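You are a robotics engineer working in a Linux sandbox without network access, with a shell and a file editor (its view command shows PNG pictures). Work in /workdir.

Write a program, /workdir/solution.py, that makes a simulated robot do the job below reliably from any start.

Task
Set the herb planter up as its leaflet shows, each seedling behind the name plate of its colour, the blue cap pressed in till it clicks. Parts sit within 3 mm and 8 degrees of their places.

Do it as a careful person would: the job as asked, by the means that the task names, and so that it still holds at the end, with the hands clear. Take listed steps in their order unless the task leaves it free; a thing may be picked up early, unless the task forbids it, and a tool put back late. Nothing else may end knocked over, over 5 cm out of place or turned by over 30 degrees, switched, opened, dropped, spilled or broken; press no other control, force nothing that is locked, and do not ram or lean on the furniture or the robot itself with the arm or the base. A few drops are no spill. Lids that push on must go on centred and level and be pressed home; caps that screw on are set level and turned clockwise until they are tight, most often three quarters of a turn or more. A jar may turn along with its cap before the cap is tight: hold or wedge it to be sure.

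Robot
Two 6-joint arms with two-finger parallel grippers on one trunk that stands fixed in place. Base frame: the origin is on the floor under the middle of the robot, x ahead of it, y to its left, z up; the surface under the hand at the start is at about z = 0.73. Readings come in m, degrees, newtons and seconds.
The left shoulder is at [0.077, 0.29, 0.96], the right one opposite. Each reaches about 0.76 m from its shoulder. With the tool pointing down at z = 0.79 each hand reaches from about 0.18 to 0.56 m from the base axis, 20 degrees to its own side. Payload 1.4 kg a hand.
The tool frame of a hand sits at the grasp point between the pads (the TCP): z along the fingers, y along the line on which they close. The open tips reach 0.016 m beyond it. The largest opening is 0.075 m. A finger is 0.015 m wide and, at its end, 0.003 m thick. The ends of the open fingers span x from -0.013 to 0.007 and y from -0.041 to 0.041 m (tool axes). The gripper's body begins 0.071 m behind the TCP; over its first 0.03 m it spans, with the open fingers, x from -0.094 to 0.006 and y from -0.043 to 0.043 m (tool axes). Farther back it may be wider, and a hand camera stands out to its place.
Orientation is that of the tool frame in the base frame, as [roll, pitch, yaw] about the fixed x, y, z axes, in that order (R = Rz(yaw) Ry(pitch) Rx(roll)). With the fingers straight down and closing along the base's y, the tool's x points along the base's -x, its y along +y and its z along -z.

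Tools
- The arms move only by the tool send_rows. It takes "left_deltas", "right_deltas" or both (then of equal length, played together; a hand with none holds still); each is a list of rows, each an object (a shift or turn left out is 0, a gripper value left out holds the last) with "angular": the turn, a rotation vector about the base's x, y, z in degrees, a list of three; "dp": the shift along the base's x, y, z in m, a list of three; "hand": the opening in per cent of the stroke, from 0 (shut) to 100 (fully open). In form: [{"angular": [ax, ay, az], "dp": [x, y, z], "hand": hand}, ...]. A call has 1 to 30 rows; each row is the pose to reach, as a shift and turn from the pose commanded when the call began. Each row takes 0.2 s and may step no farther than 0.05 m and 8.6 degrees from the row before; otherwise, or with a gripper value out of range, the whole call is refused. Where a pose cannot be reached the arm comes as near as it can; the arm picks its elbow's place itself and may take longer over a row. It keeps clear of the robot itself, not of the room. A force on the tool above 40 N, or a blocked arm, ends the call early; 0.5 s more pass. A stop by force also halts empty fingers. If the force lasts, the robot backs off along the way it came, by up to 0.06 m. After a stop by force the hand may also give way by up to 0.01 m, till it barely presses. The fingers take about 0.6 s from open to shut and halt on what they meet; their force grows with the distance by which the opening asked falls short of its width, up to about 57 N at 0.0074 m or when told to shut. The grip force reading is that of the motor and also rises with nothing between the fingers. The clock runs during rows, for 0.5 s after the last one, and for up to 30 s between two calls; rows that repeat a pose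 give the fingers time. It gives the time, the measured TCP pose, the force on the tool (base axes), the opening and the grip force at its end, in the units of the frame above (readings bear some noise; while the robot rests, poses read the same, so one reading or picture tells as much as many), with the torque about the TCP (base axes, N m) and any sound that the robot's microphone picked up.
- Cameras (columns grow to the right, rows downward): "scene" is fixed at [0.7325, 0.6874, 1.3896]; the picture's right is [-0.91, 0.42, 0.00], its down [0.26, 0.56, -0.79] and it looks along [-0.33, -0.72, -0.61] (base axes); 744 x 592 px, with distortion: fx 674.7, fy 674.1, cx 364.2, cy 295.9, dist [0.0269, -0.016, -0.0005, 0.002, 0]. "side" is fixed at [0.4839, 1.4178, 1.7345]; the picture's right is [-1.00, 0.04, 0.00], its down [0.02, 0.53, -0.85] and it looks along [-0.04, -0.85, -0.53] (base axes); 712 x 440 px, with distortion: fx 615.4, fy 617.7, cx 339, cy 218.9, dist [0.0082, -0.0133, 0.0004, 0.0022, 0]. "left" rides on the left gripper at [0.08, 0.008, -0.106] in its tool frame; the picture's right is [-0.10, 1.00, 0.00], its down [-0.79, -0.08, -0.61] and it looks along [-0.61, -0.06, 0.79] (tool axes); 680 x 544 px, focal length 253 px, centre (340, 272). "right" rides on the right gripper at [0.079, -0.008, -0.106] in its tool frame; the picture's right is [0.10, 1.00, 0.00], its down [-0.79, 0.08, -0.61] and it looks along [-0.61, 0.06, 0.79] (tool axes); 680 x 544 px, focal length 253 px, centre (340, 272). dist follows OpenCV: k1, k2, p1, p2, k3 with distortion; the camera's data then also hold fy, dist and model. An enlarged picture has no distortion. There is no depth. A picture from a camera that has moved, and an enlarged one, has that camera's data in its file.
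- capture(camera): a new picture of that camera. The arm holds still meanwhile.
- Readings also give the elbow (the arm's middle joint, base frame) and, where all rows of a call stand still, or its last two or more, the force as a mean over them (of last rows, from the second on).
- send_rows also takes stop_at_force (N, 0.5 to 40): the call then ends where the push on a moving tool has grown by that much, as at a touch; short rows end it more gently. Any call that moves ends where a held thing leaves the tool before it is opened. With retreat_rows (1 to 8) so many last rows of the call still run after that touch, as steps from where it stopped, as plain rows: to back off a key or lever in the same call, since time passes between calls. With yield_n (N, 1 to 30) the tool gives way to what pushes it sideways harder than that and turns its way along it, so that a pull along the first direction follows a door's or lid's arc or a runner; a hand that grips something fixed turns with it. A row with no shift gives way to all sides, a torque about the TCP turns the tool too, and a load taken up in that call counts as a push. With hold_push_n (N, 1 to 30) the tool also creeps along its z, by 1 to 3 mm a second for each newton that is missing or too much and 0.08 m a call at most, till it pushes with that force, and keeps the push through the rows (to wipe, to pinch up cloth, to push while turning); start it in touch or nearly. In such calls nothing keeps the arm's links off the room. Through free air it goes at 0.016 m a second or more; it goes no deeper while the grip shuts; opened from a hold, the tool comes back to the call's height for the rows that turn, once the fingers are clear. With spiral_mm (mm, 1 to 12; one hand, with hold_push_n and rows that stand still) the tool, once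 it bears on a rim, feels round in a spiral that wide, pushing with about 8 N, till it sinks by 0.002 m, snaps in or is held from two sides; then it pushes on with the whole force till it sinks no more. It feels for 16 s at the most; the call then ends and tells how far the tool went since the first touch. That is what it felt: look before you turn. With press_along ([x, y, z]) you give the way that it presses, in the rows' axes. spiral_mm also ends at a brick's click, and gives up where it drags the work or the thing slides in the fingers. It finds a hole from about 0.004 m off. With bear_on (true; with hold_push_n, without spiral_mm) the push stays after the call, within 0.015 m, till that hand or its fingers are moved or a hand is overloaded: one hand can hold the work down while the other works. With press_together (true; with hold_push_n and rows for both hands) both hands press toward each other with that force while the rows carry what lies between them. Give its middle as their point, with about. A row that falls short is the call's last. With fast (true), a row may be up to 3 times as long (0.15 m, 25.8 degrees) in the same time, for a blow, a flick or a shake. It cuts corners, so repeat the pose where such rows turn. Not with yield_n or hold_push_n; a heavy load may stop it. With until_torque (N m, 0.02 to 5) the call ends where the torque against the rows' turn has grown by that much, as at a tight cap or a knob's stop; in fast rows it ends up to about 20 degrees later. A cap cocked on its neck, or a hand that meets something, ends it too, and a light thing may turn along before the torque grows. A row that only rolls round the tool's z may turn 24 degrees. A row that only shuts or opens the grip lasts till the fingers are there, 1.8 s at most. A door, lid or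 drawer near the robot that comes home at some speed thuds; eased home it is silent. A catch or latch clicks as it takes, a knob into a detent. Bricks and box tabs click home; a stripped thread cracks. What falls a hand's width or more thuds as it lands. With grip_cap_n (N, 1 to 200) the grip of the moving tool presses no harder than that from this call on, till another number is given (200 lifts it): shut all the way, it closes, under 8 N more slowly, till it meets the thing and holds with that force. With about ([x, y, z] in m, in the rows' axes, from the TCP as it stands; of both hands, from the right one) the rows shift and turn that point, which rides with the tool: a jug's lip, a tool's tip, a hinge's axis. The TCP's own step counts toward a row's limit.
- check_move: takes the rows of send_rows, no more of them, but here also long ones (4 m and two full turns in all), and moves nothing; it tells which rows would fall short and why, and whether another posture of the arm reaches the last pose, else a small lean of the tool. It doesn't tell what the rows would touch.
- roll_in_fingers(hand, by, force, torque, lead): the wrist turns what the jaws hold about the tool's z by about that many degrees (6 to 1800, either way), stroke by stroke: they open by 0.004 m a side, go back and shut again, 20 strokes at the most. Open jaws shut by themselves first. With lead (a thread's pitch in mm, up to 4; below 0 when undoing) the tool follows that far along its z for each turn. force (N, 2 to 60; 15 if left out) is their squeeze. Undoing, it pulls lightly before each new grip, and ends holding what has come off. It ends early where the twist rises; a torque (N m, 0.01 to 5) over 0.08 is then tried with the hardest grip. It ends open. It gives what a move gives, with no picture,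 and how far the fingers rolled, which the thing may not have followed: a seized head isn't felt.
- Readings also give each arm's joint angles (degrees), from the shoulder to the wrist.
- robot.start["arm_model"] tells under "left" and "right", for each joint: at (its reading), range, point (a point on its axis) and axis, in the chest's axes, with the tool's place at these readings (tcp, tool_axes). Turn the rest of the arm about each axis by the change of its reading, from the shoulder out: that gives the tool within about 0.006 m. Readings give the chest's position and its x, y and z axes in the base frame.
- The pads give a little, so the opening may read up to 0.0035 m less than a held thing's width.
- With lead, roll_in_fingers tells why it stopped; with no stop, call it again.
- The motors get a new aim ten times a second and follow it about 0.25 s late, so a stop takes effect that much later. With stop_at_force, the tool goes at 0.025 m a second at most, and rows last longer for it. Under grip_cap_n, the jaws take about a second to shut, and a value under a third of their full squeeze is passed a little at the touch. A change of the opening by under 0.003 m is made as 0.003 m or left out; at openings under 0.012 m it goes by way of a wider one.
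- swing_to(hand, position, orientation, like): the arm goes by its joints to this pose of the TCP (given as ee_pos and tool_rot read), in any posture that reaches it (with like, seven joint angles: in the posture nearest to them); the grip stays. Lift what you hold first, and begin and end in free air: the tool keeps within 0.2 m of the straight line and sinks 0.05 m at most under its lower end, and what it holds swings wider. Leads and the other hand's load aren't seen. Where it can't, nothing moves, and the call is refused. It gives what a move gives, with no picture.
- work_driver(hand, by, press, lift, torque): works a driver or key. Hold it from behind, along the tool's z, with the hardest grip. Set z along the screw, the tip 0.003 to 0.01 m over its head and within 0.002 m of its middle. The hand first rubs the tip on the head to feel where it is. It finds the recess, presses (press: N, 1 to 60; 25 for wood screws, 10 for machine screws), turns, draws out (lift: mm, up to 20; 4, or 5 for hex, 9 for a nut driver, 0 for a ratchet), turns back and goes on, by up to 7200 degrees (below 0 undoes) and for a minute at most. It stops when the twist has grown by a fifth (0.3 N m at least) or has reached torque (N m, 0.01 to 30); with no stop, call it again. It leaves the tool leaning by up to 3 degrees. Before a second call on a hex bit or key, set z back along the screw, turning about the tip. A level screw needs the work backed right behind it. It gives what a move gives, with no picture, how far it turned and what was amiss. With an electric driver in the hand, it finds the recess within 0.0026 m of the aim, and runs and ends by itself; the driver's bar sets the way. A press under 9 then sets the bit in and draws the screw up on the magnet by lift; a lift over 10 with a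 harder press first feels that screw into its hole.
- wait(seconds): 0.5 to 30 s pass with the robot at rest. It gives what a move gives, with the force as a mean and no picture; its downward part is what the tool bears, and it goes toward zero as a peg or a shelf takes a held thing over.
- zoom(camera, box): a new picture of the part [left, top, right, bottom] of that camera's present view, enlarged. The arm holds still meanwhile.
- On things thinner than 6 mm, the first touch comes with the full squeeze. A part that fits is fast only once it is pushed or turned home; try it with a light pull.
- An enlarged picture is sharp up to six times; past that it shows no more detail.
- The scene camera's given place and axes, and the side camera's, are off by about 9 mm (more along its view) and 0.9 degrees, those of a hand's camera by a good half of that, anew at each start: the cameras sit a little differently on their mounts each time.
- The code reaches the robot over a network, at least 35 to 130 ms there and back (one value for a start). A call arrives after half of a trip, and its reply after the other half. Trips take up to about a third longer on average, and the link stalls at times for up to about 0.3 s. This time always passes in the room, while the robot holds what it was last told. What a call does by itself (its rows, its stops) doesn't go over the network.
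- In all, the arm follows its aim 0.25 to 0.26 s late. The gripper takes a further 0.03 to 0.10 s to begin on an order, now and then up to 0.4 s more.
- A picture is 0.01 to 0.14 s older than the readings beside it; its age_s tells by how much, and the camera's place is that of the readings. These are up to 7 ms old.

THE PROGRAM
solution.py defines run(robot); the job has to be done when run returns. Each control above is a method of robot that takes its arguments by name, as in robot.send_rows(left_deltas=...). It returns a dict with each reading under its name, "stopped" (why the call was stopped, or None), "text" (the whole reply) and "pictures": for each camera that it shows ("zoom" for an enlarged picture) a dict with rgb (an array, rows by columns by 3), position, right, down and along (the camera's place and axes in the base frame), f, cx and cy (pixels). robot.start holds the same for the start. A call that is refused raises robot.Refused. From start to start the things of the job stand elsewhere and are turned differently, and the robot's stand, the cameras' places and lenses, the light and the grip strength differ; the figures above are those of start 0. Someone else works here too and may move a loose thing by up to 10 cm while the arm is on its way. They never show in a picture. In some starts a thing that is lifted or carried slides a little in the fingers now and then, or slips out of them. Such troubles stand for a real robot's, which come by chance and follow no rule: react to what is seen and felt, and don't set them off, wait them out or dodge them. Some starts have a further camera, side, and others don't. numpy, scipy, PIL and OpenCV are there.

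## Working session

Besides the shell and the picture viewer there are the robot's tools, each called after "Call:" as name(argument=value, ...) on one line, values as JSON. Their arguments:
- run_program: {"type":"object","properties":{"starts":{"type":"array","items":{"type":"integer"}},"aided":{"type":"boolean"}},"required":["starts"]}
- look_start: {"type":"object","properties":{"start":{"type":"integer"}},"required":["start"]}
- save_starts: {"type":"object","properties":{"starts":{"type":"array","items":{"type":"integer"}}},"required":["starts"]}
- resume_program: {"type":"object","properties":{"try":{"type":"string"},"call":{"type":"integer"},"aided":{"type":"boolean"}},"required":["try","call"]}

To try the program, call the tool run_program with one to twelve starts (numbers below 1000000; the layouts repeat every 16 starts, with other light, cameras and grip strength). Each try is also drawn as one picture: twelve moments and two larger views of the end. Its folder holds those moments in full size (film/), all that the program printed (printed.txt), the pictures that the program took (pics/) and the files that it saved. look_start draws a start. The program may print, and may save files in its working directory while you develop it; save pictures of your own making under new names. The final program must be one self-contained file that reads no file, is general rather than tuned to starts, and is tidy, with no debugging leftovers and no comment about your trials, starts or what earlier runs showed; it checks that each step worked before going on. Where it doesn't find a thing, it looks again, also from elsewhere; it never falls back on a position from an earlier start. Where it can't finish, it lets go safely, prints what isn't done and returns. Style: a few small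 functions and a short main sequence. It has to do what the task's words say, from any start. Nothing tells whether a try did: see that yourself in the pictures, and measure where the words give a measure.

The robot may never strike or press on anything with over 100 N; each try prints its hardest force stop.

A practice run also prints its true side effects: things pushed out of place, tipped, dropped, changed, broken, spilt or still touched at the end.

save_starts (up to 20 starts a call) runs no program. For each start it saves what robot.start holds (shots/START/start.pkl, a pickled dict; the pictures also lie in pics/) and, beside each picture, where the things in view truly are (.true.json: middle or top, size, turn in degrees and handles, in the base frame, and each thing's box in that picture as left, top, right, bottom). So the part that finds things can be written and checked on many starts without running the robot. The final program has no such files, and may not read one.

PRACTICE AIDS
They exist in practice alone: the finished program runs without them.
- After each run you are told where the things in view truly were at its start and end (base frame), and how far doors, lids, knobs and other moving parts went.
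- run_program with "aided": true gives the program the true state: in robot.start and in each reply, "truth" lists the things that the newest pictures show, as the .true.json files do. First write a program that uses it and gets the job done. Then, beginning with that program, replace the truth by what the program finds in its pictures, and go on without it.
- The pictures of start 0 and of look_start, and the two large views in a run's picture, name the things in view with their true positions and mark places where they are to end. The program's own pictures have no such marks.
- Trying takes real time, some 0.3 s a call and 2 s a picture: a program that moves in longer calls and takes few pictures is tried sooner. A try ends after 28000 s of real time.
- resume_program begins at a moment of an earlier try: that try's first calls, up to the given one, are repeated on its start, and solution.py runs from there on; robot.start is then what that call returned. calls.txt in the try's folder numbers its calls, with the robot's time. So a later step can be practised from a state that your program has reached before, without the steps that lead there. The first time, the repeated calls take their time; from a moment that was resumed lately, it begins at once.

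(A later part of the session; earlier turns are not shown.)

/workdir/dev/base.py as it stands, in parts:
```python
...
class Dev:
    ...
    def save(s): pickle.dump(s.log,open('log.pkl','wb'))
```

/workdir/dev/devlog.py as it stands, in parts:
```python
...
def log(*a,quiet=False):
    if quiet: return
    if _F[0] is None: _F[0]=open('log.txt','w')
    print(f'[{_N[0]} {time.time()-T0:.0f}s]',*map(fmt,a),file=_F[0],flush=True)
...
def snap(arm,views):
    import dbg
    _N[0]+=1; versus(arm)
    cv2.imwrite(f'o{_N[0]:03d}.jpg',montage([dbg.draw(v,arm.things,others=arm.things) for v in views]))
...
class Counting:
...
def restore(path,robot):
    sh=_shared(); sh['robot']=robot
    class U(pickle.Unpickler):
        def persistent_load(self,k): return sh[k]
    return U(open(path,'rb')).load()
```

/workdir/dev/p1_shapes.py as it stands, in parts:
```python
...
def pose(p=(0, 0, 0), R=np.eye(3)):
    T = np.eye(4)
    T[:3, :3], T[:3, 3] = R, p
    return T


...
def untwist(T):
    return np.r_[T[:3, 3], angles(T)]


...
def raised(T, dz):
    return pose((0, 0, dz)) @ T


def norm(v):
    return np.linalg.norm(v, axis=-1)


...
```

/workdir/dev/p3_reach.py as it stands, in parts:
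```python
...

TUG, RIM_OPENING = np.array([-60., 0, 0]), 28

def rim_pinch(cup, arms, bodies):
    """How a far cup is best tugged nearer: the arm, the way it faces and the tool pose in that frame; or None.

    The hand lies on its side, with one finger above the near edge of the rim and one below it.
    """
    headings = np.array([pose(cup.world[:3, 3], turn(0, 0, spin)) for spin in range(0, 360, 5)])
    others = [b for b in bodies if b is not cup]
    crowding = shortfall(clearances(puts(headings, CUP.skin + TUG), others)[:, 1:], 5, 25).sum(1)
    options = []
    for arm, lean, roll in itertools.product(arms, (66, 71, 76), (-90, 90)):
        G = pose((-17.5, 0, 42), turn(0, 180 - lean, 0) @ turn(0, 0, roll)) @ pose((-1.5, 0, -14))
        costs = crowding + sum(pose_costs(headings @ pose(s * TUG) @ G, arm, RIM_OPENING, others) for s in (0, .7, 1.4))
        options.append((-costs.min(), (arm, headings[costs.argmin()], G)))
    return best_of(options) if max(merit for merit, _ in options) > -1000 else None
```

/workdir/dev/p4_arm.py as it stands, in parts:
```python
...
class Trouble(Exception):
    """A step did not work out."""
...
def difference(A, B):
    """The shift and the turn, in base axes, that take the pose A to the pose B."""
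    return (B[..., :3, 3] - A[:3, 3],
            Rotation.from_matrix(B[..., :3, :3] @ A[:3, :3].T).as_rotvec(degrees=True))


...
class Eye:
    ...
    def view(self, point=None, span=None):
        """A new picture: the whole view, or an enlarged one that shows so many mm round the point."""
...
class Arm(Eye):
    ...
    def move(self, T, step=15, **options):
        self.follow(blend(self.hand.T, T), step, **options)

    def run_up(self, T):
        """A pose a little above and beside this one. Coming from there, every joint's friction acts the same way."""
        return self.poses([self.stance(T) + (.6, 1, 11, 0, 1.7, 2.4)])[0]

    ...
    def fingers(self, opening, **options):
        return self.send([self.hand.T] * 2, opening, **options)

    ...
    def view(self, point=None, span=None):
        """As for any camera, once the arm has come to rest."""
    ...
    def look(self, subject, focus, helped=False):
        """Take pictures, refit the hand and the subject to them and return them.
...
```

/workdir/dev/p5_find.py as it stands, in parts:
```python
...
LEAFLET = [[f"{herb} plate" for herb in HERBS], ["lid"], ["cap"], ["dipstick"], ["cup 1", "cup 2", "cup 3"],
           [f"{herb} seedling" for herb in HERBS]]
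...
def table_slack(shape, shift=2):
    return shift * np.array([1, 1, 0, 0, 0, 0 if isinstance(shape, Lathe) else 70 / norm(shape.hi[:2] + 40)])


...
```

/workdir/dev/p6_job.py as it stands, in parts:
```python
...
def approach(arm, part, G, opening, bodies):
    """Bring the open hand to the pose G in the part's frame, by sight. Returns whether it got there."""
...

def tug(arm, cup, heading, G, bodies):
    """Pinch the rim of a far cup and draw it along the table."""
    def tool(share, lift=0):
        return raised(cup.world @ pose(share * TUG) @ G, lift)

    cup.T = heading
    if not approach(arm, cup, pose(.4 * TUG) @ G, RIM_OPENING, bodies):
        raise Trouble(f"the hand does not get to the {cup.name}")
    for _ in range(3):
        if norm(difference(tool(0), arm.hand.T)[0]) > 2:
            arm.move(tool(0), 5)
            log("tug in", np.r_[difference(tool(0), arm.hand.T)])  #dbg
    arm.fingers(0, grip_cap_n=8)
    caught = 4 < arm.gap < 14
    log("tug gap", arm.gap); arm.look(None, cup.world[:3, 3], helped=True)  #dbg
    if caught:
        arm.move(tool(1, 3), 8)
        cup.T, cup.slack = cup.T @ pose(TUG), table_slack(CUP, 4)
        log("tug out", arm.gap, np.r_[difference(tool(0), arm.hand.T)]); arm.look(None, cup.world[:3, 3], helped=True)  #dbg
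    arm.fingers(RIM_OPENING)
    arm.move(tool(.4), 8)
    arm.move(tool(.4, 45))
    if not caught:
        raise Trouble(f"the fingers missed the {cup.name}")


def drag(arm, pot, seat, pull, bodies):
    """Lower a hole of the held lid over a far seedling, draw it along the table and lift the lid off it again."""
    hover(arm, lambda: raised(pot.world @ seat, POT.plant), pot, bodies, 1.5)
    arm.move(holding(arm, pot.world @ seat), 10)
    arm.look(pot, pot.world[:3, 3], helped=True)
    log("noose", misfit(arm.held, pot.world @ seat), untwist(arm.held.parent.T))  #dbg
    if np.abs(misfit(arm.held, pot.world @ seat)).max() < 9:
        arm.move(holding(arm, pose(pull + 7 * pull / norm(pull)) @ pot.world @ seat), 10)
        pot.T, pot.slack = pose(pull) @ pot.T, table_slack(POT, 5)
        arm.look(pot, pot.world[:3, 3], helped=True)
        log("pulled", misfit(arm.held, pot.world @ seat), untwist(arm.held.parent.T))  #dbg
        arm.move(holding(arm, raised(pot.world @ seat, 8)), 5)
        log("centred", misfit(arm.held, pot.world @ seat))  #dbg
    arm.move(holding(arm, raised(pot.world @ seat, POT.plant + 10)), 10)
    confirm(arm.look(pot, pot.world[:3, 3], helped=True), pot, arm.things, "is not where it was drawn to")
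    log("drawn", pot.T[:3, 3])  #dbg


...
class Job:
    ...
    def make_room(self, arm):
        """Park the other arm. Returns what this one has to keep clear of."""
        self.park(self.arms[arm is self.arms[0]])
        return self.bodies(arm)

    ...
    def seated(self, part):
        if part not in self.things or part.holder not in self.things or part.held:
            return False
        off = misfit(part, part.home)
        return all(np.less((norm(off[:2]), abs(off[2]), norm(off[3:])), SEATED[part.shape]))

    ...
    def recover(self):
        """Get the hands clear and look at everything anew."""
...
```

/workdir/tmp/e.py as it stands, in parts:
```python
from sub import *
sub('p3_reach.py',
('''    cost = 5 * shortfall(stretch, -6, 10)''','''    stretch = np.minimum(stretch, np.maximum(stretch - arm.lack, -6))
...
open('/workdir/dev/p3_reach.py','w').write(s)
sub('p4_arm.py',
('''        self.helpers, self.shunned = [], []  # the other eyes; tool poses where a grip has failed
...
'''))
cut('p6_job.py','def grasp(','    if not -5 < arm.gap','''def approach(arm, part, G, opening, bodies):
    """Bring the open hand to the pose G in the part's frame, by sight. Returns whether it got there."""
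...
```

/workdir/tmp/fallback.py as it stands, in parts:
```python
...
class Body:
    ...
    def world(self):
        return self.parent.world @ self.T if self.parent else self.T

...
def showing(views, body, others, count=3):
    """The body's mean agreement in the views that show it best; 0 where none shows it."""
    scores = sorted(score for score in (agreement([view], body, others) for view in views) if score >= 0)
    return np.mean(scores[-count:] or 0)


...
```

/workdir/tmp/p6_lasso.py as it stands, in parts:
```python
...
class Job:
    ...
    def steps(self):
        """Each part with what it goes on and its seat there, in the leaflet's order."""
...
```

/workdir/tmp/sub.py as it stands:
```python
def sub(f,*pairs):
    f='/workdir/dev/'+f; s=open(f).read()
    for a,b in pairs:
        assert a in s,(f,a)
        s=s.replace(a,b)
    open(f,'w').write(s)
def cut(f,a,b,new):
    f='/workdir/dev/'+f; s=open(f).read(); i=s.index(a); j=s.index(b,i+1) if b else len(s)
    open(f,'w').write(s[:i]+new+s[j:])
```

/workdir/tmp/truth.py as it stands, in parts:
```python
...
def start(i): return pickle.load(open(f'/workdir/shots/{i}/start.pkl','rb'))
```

```bash
cd /workdir; grep -n "call.*cup" runs/045_start207/log.txt; cat > dev/exp.py <<'E'
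import p6_job,devlog,os,re,traceback
def run(robot):
    try:
        if os.path.exists('/workdir/dev/limit.txt'):
            keep=eval(open('/workdir/dev/limit.txt').read())
            p6_job.LEAFLET[:]=[s for k,s in enumerate(p6_job.LEAFLET) if k in keep]
        if os.path.exists('/workdir/dev/noside.txt'):
            robot.start['pictures'].pop('side',None)
        if os.path.exists('/workdir/dev/resume.txt'):
            path=open('/workdir/dev/resume.txt').read().strip(); r=devlog.Counting(robot,int(re.findall(r'cp(\d+)',path)[0]))
            job=devlog.restore(path,r)
            if os.path.exists('/workdir/dev/labjob.py'):
                import labjob; return labjob.main(job)
            p6_job.main(job)
        else: p6_job.run(devlog.Counting(robot))
    except Exception:
        devlog.log(traceback.format_exc()); raise
E
cat > dev/labjob.py <<'E'
from p6_job import *
def main(job):
    cup=[c for c in job.steps[4] if not job.seated(c)][0]
    for x,z in [(-17.5,39),(-17.5,37.5),(-19.5,39),(-15.5,39),(-17.5,40.5),(-17.5,36),(-17.5,42)]:
        try:
            arm,heading,G=rim_pinch(cup,job.arms,job.bodies())
            G=pose((x+17.5,0,z-42))@G
            bodies=job.make_room(arm)
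            def tool(share,lift=0): return raised(cup.world@pose(share*TUG)@G,lift)
            cup.T=heading
            ok=approach(arm,cup,pose(.4*TUG)@G,RIM_OPENING,bodies)
            for _ in range(3):
                if norm(difference(tool(0),arm.hand.T)[0])>2:
                    arm.move(tool(0),5)
                    log("tug in",untwist(inv(cup.world)@arm.hand.T@inv(G)),put(inv(cup.world)@arm.hand.T,np.array([1.5,0,14])))
            before=cup.world.copy()
            snap(arm,[arm.view(cup.world[:3,3],100),arm.helpers[0].view(cup.world[:3,3],120)])
            r=arm.fingers(0,grip_cap_n=8); g=arm.gap
            snap(arm,[arm.view(cup.world[:3,3],100),arm.helpers[0].view(cup.world[:3,3],120)])
            if g>3:
                arm.move(tool(.25,3),8); g2=arm.gap; arm.move(tool(0),5)
            else: g2=0
            arm.fingers(RIM_OPENING); arm.move(tool(.4),8)
            cup.slack=table_slack(CUP,4)
            arm.look(cup,cup.world[:3,3],helped=True)
            log("RESULT",x,z,arm.name,np.degrees(np.arcsin(-G[2,2])),"gap",g,r[arm.name+'_grasp_force'],g2,"moved",untwist(inv(before)@cup.world))
            arm.move(tool(.4,45))
        except Trouble as t:
            log("TROUBLE",t); job.recover()
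E
echo /workdir/runs/045_start205/cp452.pkl > dev/resume.txt
```

```text
139:[41 491s] --- call 343 cup 2
155:[47 559s] --- call 392 cup 1
172:[53 629s] --- call 440 cup 3
182:[57 662s] --- call 469 cup 3
```

Call:
resume_program(try="045_start205", call=452)

```text
start 205: the program crashed; ended at 622 s after 103 calls; force stops 0; side effects: none; picture: runs/046_start205/film.png
truly, at the start (base frame, m): planter lid middle [0.585, -0.151, 0.738], turned 36.0 degrees; growing cup middle [0.599, 0.225, 0.752], turned -54.0 degrees; basil seedling middle [0.317, -0.216, 0.772], turned -137.0 degrees; basil name plate middle [0.366, 0.035, 0.754], turned -137.0 degrees; growing cup middle [0.695, 0.112, 0.752], turned -116.0 degrees; chives seedling middle [0.368, -0.192, 0.772], turned -148.0 degrees; chives name plate middle [0.475, 0.138, 0.754], turned -137.0 degrees; growing cup middle [0.747, 0.019, 0.752], turned 21.0 degrees; thyme seedling middle [0.319, -0.135, 0.772], turned -150.0 degrees; thyme name plate middle [0.421, 0.087, 0.754], turned -137.0 degrees; dipstick middle [0.272, -0.048, 0.77], turned -130.0 degrees; filler cap middle [0.246, -0.138, 0.74], turned -155.0 degrees; dipstick block middle [0.272, -0.048, 0.744], turned -130.0 degrees; planter trough middle [0.464, -0.025, 0.761], turned -135.0 degrees; label rack middle [0.421, 0.087, 0.738], turned -137.0 degrees; wooden tray middle [0.17, -0.339, 0.747], turned -135.0 degrees
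truly, at the end (base frame, m): planter lid middle [0.473, -0.036, 0.793], turned -135.0 degrees; growing cup middle [0.447, -0.062, 0.787], turned -54.0 degrees; basil seedling middle [0.317, -0.216, 0.772], turned -137.0 degrees; basil name plate middle [0.5, 0.067, 0.756], turned -135.0 degrees; growing cup middle [0.539, 0.029, 0.787], turned -127.0 degrees; chives seedling middle [0.368, -0.192, 0.772], turned -148.0 degrees; chives name plate middle [0.455, 0.022, 0.756], turned -135.0 degrees; growing cup middle [0.718, -0.013, 0.751], turned -40.0 degrees; thyme seedling middle [0.319, -0.135, 0.772], turned -150.0 degrees; thyme name plate middle [0.41, -0.023, 0.756], turned -135.0 degrees; dipstick middle [0.391, -0.119, 0.783], turned -142.0 degrees; filler cap middle [0.412, -0.097, 0.804], turned 145.0 degrees; wooden tray middle [0.17, -0.339, 0.747], turned -135.0 degrees; label rack middle [0.421, 0.087, 0.738], turned -137.0 degrees; dipstick block middle [0.276, -0.043, 0.744], turned -131.0 degrees; planter trough middle [0.464, -0.026, 0.761], turned -135.0 degrees
Traceback (most recent call last):
  File "/workdir/dev/exp.py", line 13, in run
    import labjob; return labjob.main(job)
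                          ~~~~~~~~~~~^^^^^
  File "/workdir/dev/labjob.py", line 6, in main
    arm,heading,G=rim_pinch(cup,job.arms,job.bodies())
    ^^^^^^^^^^^^^
TypeError: cannot unpack non-iterable NoneType object
```

```bash
cd /workdir; grep -v moving runs/046_start205/log.txt | cut -c1-200 | head -50
```

```text
[1 367s] pick 2 1.00 [10.3 -6.9 42.1 -1.9  1.2  0.2] [-0.1  3.8 -1.5  1.  -1.3 -5.2]
[2 370s] pick 2 0.96 [-0.3  1.8  2.1 -0.2 -0.2 -0.3] [-0.1  3.6 -1.2  0.9 -1.3 -5.2]
[3 374s] pick 2 0.98 [-0.1 -0.6 -1.8  0.1 -0.1  0.2] [-0.1  3.7 -1.2  1.  -1.3 -5.3]
[3 376s] tug in [ 3.8  0.1  7.5 -0.5 -1.4  0.9] [-14.6   0.2  46. ]
[3 376s] tug in [ 0.9  0.2  0.8 -0.4 -0.   0.1] [-16.6   0.5  39.8]
[5 399s] register right False [31.] [ 8.3 -3.6  8.6 -0.   1.5 -0.3]
[5 399s] register right False [25.] [10.6 -3.1  1.2 -3.1  1.1  2.6]
[5 399s] register right False [29.] [ 4.9 -0.5  0.5 -0.2  0.7  0.7]
[5 399s] refind cup 2 0.16 0.23 [-21.    0.3   0.    0.   -0.   -0. ]
[6 400s] RESULT -17.50 39 right 24.00 gap 9.20 10.00 8.80 moved [ 0.6  0.6 -0.  -0.   0.   0. ]
[6 406s] refind cup 2 0.06 0.06 [-11.   -3.9  -0.   -0.   -0.   -0. ]
[6 410s] refind cup 2 0.06 0.09 [-17.4   0.1  -0.    0.    0.    0. ]
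[7 410s] pick 5 0.07 [ 2.3  2.4 54.4  0.7 -1.  -0. ] [-0.  15.1 -4.5  0.3  0.  -5.1]
[7 410s] TROUBLE the cup 2 is not where it was
[7 424s] refind cup 2 0.19 0.43 [-35.7  -3.9  -0.   -0.    0.   -0. ]
[7 424s] lost cup 2 0.50
[7 424s] refind cup 2 0.33 0.59 [ 0.1  1.  -5.7 -4.3  1.6 -0.7]
[7 424s] seat cup 2 0.50
[7 426s] find cup 2 4 0.70 0.53@723,-7 0.22@180,102 0.21@221,110 0.22@266,135 0.24@195,87 0.21@228,52 0.26@194,118 0.20@185,57
[8 438s] refind cup 2 0.42 0.61 [-1.9  3.8 -5.6  4.   0.4 -0.3]
[8 438s] seat cup 2 0.67
[8 440s] find cup 2 4 0.70 0.67@722,-9 0.24@164,98 0.27@154,86 0.26@178,1 0.27@179,115 0.27@122,60 0.22@165,100 0.32@140,60
[9 454s] refind cup 2 0.44 0.66 [-2.4 -1.5 -5.   3.8 -0.1  0.4]
[9 454s] seat cup 2 0.69
[9 456s] find cup 2 4 0.70 0.60@724,-9 0.67@809,184 0.27@343,292 0.26@366,255 0.30@331,151 0.33@244,132 0.23@301,143 0.25@227,116
[10 464s] refind cup 2 0.11 0.22 [ -6.7 -16.3   0.   -0.    0.    0. ]
[10 471s] refind cup 2 0.14 0.14 [-0. -0.  0. -0. -0. -0.]
[11 471s] pick 5 0.15 [  7.4 -11.2  50.7   3.    2.   -2.2] [ 1.5 11.1  1.7  5.5 -2.4 -4.3]
[11 471s] TROUBLE the cup 2 is not where it was
[11 483s] refind cup 2 0.32 0.74 [ -2.2   1.4 -10.   -4.1  -0.1   0.2]
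[11 483s] seat cup 2 0.86
[12 484s] Traceback (most recent call last):
  File "/workdir/dev/exp.py", line 13, in run
    import labjob; return labjob.main(job)
                          ~~~~~~~~~~~^^^^^
  File "/workdir/dev/labjob.py", line 6, in main
    arm,heading,G=rim_pinch(cup,job.arms,job.bodies())
    ^^^^^^^^^^^^^
TypeError: cannot unpack non-iterable NoneType object
```

```bash
cd /workdir; python3 - <<'E'
from PIL import Image
d='/workdir/runs/046_start205/'
ims=[Image.open(d+f'o00{n}.jpg') for n in (4,5)]
W=Image.new('RGB',(1400,1088)); W.paste(ims[0],(0,0)); W.paste(ims[1],(0,544)); W.save('tmp/a.png')
E
```

```text
(no output)
```

View /workdir/tmp/a.png

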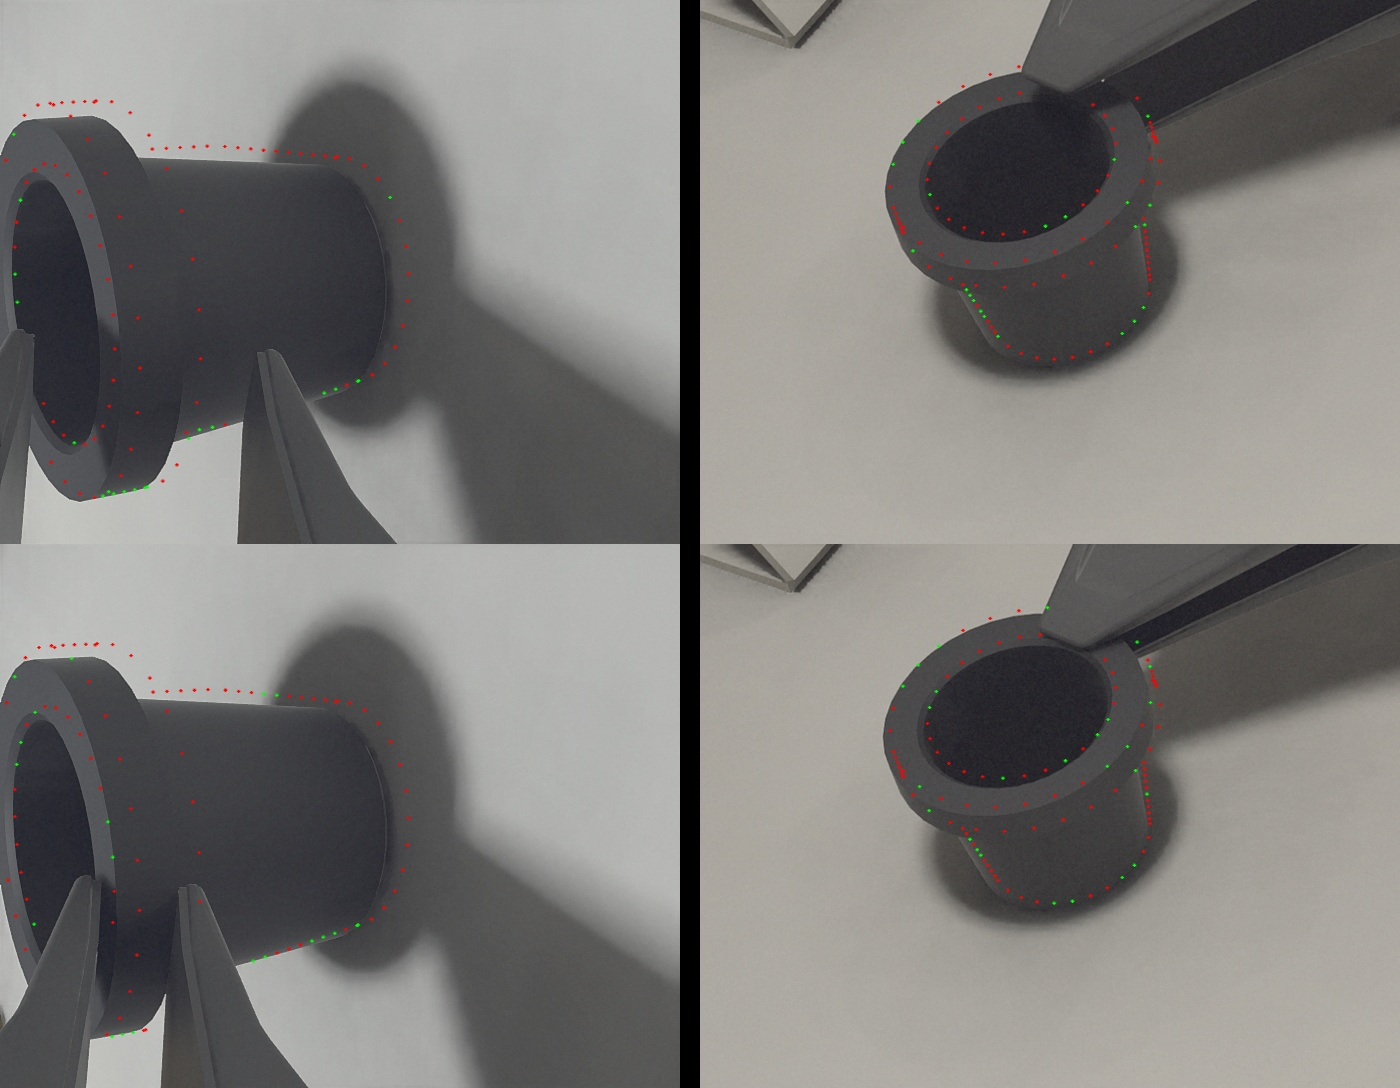

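View /workdir/runs/046_start205/o006.jpg

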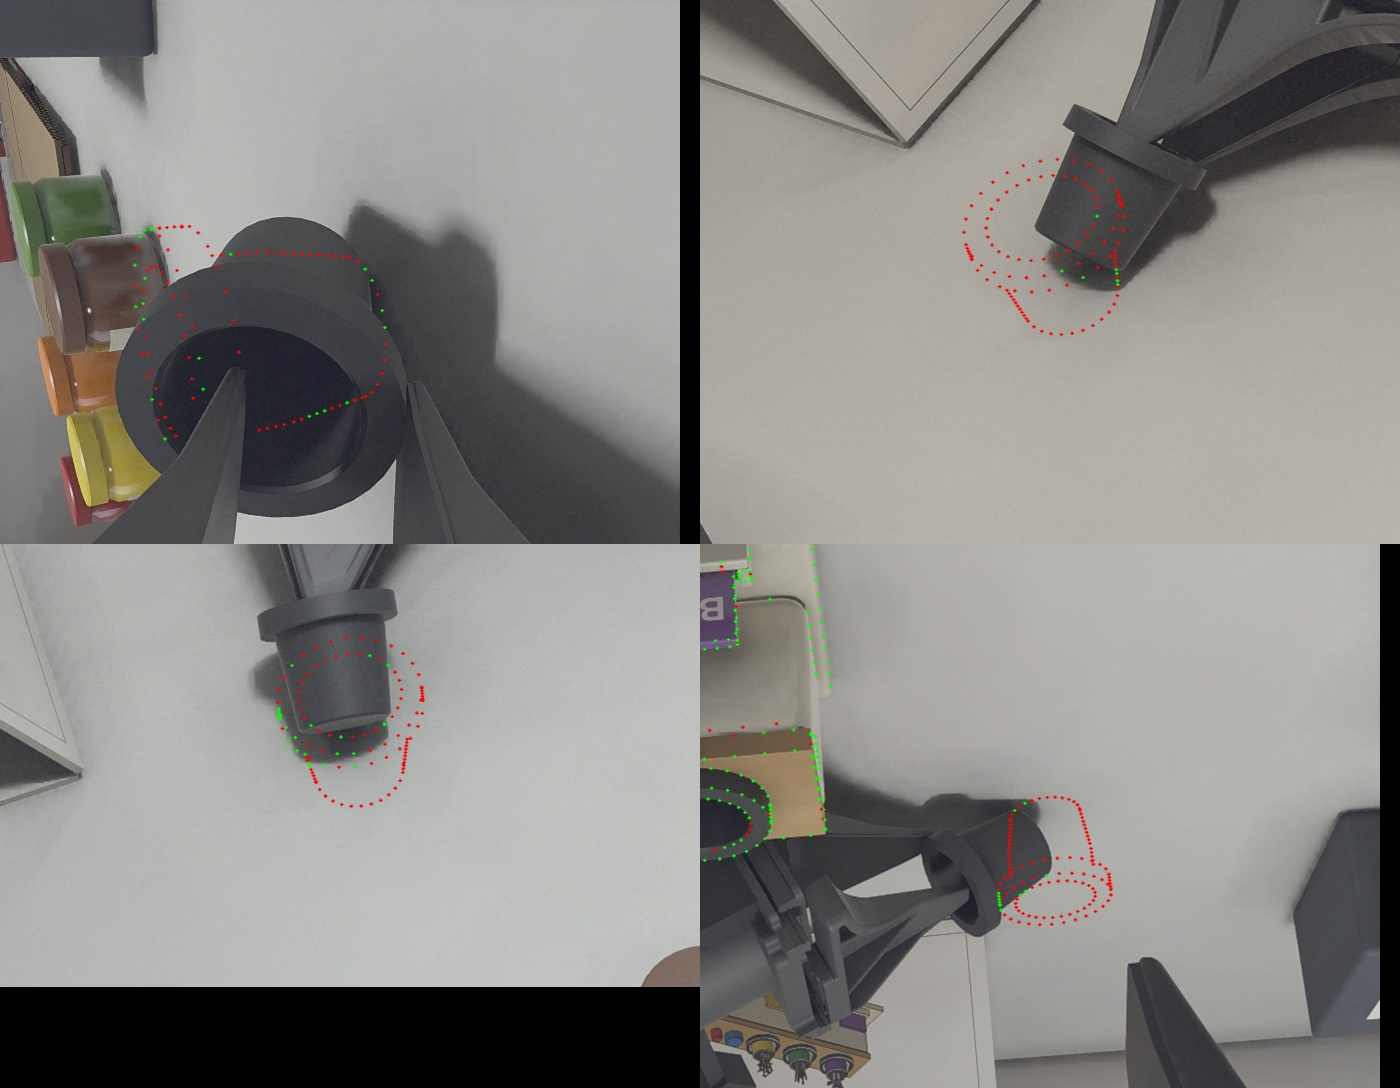

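```bash
cd /workdir/tmp; python3 - <<'E'
from sub import *
sub('p3_reach.py',("np.array([-60., 0, 0]), 28","np.array([-60., 0, 0]), 44"),("pose((-17.5, 0, 42)","pose((-17.5, 0, 39)"))
cut('p6_job.py','def tug(arm','def drag(arm','''def tug(arm, cup, heading, G, bodies):
    """Pinch the rim of a far cup and draw it along the table. The hand sinks as it draws back, so it aims higher then."""
    def tool(share, lift=0):
        return raised(cup.world @ pose(share * TUG) @ G, lift)

    cup.T = heading
    if not approach(arm, cup, pose(.4 * TUG) @ G, RIM_OPENING, bodies):
        raise Trouble(f"the hand does not get to the {cup.name}")
    arm.creep(tool(0))
    arm.fingers(0, grip_cap_n=8)
    caught = 4 < arm.gap < 14
    log("tug gap", arm.gap, np.r_[difference(tool(0), arm.hand.T)])  #dbg
    if caught:
        arm.move(tool(1, 8), 8)
        cup.T, cup.slack = cup.T @ pose(TUG), table_slack(CUP, 4)
        log("tug out", arm.gap, np.r_[difference(tool(0), arm.hand.T)])  #dbg
        arm.creep(tool(0, 2))
        log("tug level", arm.gap, np.r_[difference(tool(0), arm.hand.T)]); snap(arm, [arm.view(cup.world[:3, 3], 100), arm.helpers[0].view(cup.world[:3, 3], 120)])  #dbg
    arm.fingers(RIM_OPENING)
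    arm.move(tool(.3, 14), 6)
    log("tug left", np.r_[difference(tool(0), arm.hand.T)])  #dbg
    arm.move(tool(.4, 50))
    if not caught:
        raise Trouble(f"the fingers missed the {cup.name}")


''')
sub('p4_arm.py',("    def run_up(self, T):",'''    def creep(self, T):
        """Go to a near pose slowly, and again while the hand comes to rest off it."""
        for _ in range(3):
            if norm(difference(T, self.hand.T)[0]) > 2:
                self.move(T, 5)
                log("creep", np.r_[difference(T, self.hand.T)])  #dbg

    def run_up(self, T):'''))
E
cat > ../dev/labjob.py <<'E'
from p6_job import *
def main(job):
    cup=[c for c in job.steps[4] if not job.seated(c)][0]
    for k in range(5):
        try:
            TUG[0]=-22 if k<4 else -60
            found=rim_pinch(cup,job.arms,job.bodies())
            if not found: log("no pinch"); break
            before=cup.world.copy(); arm=found[0]
            if k<4: TUG[0]=-60
            if k%2==0 or k==4: tug(arm,cup,*found[1:],job.make_room(arm))
            else:
                G=found[2]; cup.T=found[1]; bodies=job.make_room(arm)
                approach(arm,cup,pose(.4*TUG)@G,RIM_OPENING,bodies); arm.creep(cup.world@G); arm.fingers(0,grip_cap_n=8); log("push gap",arm.gap)
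                cup.T=cup.T@pose(-TUG); arm.move(cup.world@G,8); arm.creep(raised(cup.world@G,2)); arm.fingers(RIM_OPENING)
                arm.move(raised(cup.world@pose(.3*TUG)@G,14),6); arm.move(raised(cup.world@pose(.4*TUG)@G,50))
            cup.slack=table_slack(CUP,4)
            v=arm.look(cup,cup.world[:3,3],helped=True)
            log("RESULT",arm.name,np.degrees(np.arcsin(-found[2][2,2])),showing(v,cup,job.things),"moved",cup.world[:3,3]-before[:3,3])
        except Trouble as t:
            log("TROUBLE",t); job.recover()
E
grep -n "def cut" -A8 sub.py
```

```text
7:def cut(f,a,b,new):
8-    f='/workdir/dev/'+f; s=open(f).read(); i=s.index(a); j=s.index(b,i+1) if b else len(s)
9-    open(f,'w').write(s[:i]+new+s[j:])
```

Call:
resume_program(try="045_start205", call=452)

```text
start 205: the program ran to its end; ended at 703 s after 145 calls; force stops 0; side effects: none; picture: runs/047_start205/film.png
truly, at the start (base frame, m): planter lid middle [0.585, -0.151, 0.738], turned 36.0 degrees; growing cup middle [0.599, 0.225, 0.752], turned -54.0 degrees; basil seedling middle [0.317, -0.216, 0.772], turned -137.0 degrees; basil name plate middle [0.366, 0.035, 0.754], turned -137.0 degrees; growing cup middle [0.695, 0.112, 0.752], turned -116.0 degrees; chives seedling middle [0.368, -0.192, 0.772], turned -148.0 degrees; chives name plate middle [0.475, 0.138, 0.754], turned -137.0 degrees; growing cup middle [0.747, 0.019, 0.752], turned 21.0 degrees; thyme seedling middle [0.319, -0.135, 0.772], turned -150.0 degrees; thyme name plate middle [0.421, 0.087, 0.754], turned -137.0 degrees; dipstick middle [0.272, -0.048, 0.77], turned -130.0 degrees; filler cap middle [0.246, -0.138, 0.74], turned -155.0 degrees; dipstick block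 middle [0.272, -0.048, 0.744], turned -130.0 degrees; planter trough middle [0.464, -0.025, 0.761], turned -135.0 degrees; label rack middle [0.421, 0.087, 0.738], turned -137.0 degrees; wooden tray middle [0.17, -0.339, 0.747], turned -135.0 degrees
truly, at the end (base frame, m): planter lid middle [0.455, -0.006, 0.793], turned -124.0 degrees; growing cup middle [0.434, -0.036, 0.787], turned -43.0 degrees; basil seedling middle [0.317, -0.216, 0.772], turned -137.0 degrees; basil name plate middle [0.462, 0.1, 0.756], turned -124.0 degrees; growing cup middle [0.505, 0.07, 0.787], turned -114.0 degrees; chives seedling middle [0.368, -0.192, 0.772], turned -148.0 degrees; chives name plate middle [0.427, 0.047, 0.756], turned -124.0 degrees; growing cup middle [0.709, 0.111, 0.752], turned 34.0 degrees; thyme seedling middle [0.319, -0.135, 0.772], turned -150.0 degrees; thyme name plate middle [0.391, -0.006, 0.756], turned -124.0 degrees; dipstick middle [0.39, -0.102, 0.783], turned -132.0 degrees; filler cap middle [0.407, -0.078, 0.804], turned 156.0 degrees; lemon jar middle [0.75, 0.247, 0.753], turned -135.0 degrees; fig jar middle [0.81, 0.187, 0.753], turned -117.0 degrees; plum jar middle [0.689, 0.308, 0.753], turned -153.0 degrees; apricot jar middle [0.81, 0.308, 0.753], turned -144.0 degrees
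```

```bash
cd /workdir; grep -v moving runs/047_start205/log.txt | cut -c1-200 | head -70
```

```text
[1 8s] pick 2 1.00 [ 8.9 -4.8 42.2 -2.2  1.2 -2.8] [ 1.   2.8 -0.8  0.7  2.3 -3.8]
[2 11s] pick 2 0.98 [-0.5  1.6  2.1  0.  -0.3 -0. ] [ 1.   2.4 -1.3  0.5  2.3 -3.8]
[3 14s] pick 2 0.98 [ 0.7  0.1  0.3  0.2 -0.2 -0.1] [ 1.   2.4 -1.2  0.5  2.3 -3.8]
[3 16s] creep [ 0.9  1.1  4.4  0.3 -1.   0.5]
[3 16s] creep [ 0.4  1.4  0.9  0.1 -0.4  0.4]
[3 18s] tug gap 8.20 [ 1.9  1.4  3.2  0.  -1.   0.5]
[3 21s]   ! stopped in row 10 (right hand): the held thing left the tool; the commanded pose is now the measured one stopped in row 10 (right hand): the held thing left the tool; the commanded pose is
[3 21s] TROUBLE the arm did not get where it was sent
[3 34s] refind cup 2 0.26 0.48 [-28.9   7.2   0.    0.    0.   -0. ]
[3 34s] lost cup 2 0.56
[3 34s] refind cup 2 0.33 0.58 [ 0.8  2.1 -6.9 -1.9  1.1 -0. ]
[3 34s] seat cup 2 0.52
[3 35s] find cup 2 4 0.98 0.98@715,-0
[4 42s] register right False [14.] [ 4.6  6.9  0.5 -0.8  1.  -1.4]
[4 42s] register right False [38.] [32.1  9.1 20.8  1.   1.9 -6.7]
[4 42s] register right False [10.] [ 3.9  3.7  1.2 -0.6  0.9 -0. ]
[4 42s] refind cup 2 0.35 0.41 [ 5.6  5.8 -0.  -0.   0.  -0. ]
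[4 46s] register right False [52.] [  9.9   0.3 -12.    0.8   0.7   0.3]
[4 46s] register right True [107.] [ 38.2   2.4 -34.   -2.   -1.3   6.5]
[4 47s] refind cup 2 0.39 0.40 [ 0.2 -0.3 -0.   0.  -0.   0. ]
[5 47s] pick 5 0.69 [ 36.1 -63.4  46.8  -1.7   1.   -0.6] [-7.1 15.6 -0.9  2.3 -6.9 -8.5]
[6 57s] pick 2 0.97 [  7.9 -17.6  15.6   1.2  -3.4  -2.7] [-7.6 12.2 -0.3  1.4 -7.4 -7.9]
[6 62s] creep [ 1.6 -2.4 -1.3 -0.3 -0.2  0.4]
[6 65s] creep [-0.7  2.4 -1.3 -0.2 -0.1  0.6]
[6 66s] creep [-0.8  0.6 -1.3  0.2 -0.1  0.1]
[6 72s] push gap 8.80
[6 78s] creep [-0.7  3.6  2.1  0.8 -0.1  0.9]
[6 79s] creep [ 0.4  2.   1.9  0.4 -0.2  0.2]
[6 80s] creep [ 0.6  1.2  1.1  0.3 -0.1  0.1]
[6 91s] refind cup 2 0.40 0.41 [-0.1 -0.1  0.  -0.   0.  -0. ]
[7 91s] RESULT right 24.00 0.66 moved [43.5 47.4 -0. ]
[7 100s] register left False [22.] [ 9.4 16.1 17.1 -2.3  0.9  0.9]
[7 100s] register left False [22.] [ 9.4 14.8 19.4 -2.2  6.5 -4.2]
[7 100s] register left False [6.] [-0.7  7.5  1.8 -1.1  0.1 -0.4]
[7 100s] refind cup 2 0.20 0.17 [-1.1 -0.3 -0.   0.  -0.  -0. ]
[7 106s] register left False [24.] [-1.4 -0.3 -2.  -0.4 -0.7  1.4]
[7 106s] register left False [23. 35.] [-11.5  15.7  25.   -5.   -6.7  -6.2]
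[7 106s] register left False [26.] [-1.2 -0.2  0.8  0.5 -0.   0.4]
[7 107s] refind cup 2 0.16 0.15 [-8.2  0.4  0.  -0.   0.   0. ]
[8 107s] pick 5 0.26 [ 38.2 -37.6  60.  -12.1   1.8   2.4] [ -1.9  54.9  -4.3  -5.   -1.6 -20.9]
[8 107s] TROUBLE the cup 2 is not where it was
[8 120s] register left False [37. 27. 32. 48. 13. 75. 61. 44. 17. 45. 30. 51. 51. 25.  8.] [12.3 -2.9 -4.3 -1.9  2.5  1.7]
[8 121s] register left False [30. 26. 60. 36. 13. 80. 59. 53. 23. 49. 22. 73. 47. 20. 13.] [ 9.3 -1.1  2.  -2.5  2.3  3.7]
[8 121s] register left False [38. 16. 55. 30. 12. 46. 43. 33.  8. 24. 32. 56. 50. 37. 11.] [ 2.  -2.3  0.2 -0.5  1.1  0.3]
[8 122s] refind trough 0.46 0.49 [ -1.7 -16.7  -0.    0.    0.    3.7]
[8 122s] lost trough 0.39
[8 136s] find trough 3 1.30 0.67@450,-0 1.30@455,-3
[8 136s] refind lid 0.52 0.85 [-0.5  1.8 -0.6  0.3  0.  -0.1]
[8 136s] refind rack 0.59 0.70 [-0.1  6.  -0.   0.  -0.   3. ]
[8 136s] refind dipstick 0.45 0.72 [-2.9  0.2 -0.4  0.  -0.6 -1.7]
[8 136s] refind cup 2 0.08 0.34 [-55.6   6.    0.    0.   -0.   -0. ]
[8 136s] lost cup 2 0.39
[8 137s] refind cup 2 0.40 0.47 [-1.6  1.2 -3.9 -3.3 -0.8 -0.9]
[8 137s] seat cup 2 0.44
[8 137s] find cup 2 3 0.97 0.97@716,117
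[9 154s] register left False [21.] [ 2.1 15.1 -2.2 -0.8  0.3  0.8]
[9 154s] register left False [26.] [-4.5 15.8  1.5 -0.7  3.2  1.5]
[9 154s] register left False [16.] [ 5.5 -0.5  1.8  0.3  0.5 -0.2]
[9 154s] refind cup 2 0.18 0.21 [-0.1  0.5 -0.   0.  -0.  -0. ]
[9 158s] register left False [23.] [ 0.9 -0.3 -3.5 -0.   0.9  0.7]
[9 158s] register left True [97.] [ 29.3  28.9 -42.4  -6.1  -3.2   4.8]
[10 158s] pick 5 0.91 [-60.9  22.3  22.7   8.5   1.9  -3.8] [-0.6  5.9 -6.6  2.9 -3.1 -9.3]
[11 163s] pick 2 0.98 [ 2.   3.1 -1.2  0.7 -0.1  0.2] [-0.3  5.5 -7.5  3.1 -3.3 -8.8]
[12 167s] pick 2 0.99 [-0.2 -0.  -0.9 -0.1  0.1  0.1] [-0.3  5.5 -7.4  3.1 -3.3 -8.7]
[12 168s] creep [ 1.6  0.4  3.  -0.2 -1.2  0.1]
[12 169s] creep [ 0.8 -0.5 -0.4 -0.   0.1  0.1]
[12 172s] push gap 8.80
[12 177s] creep [-1.   0.2 -1.5 -0.   0.6  0.2]
[12 187s] refind cup 2 0.54 0.53 [-0. -0.  0.  0. -0. -0.]
[13 187s] RESULT left 24.00 0.73 moved [ 45.5 -38.8   0. ]
```

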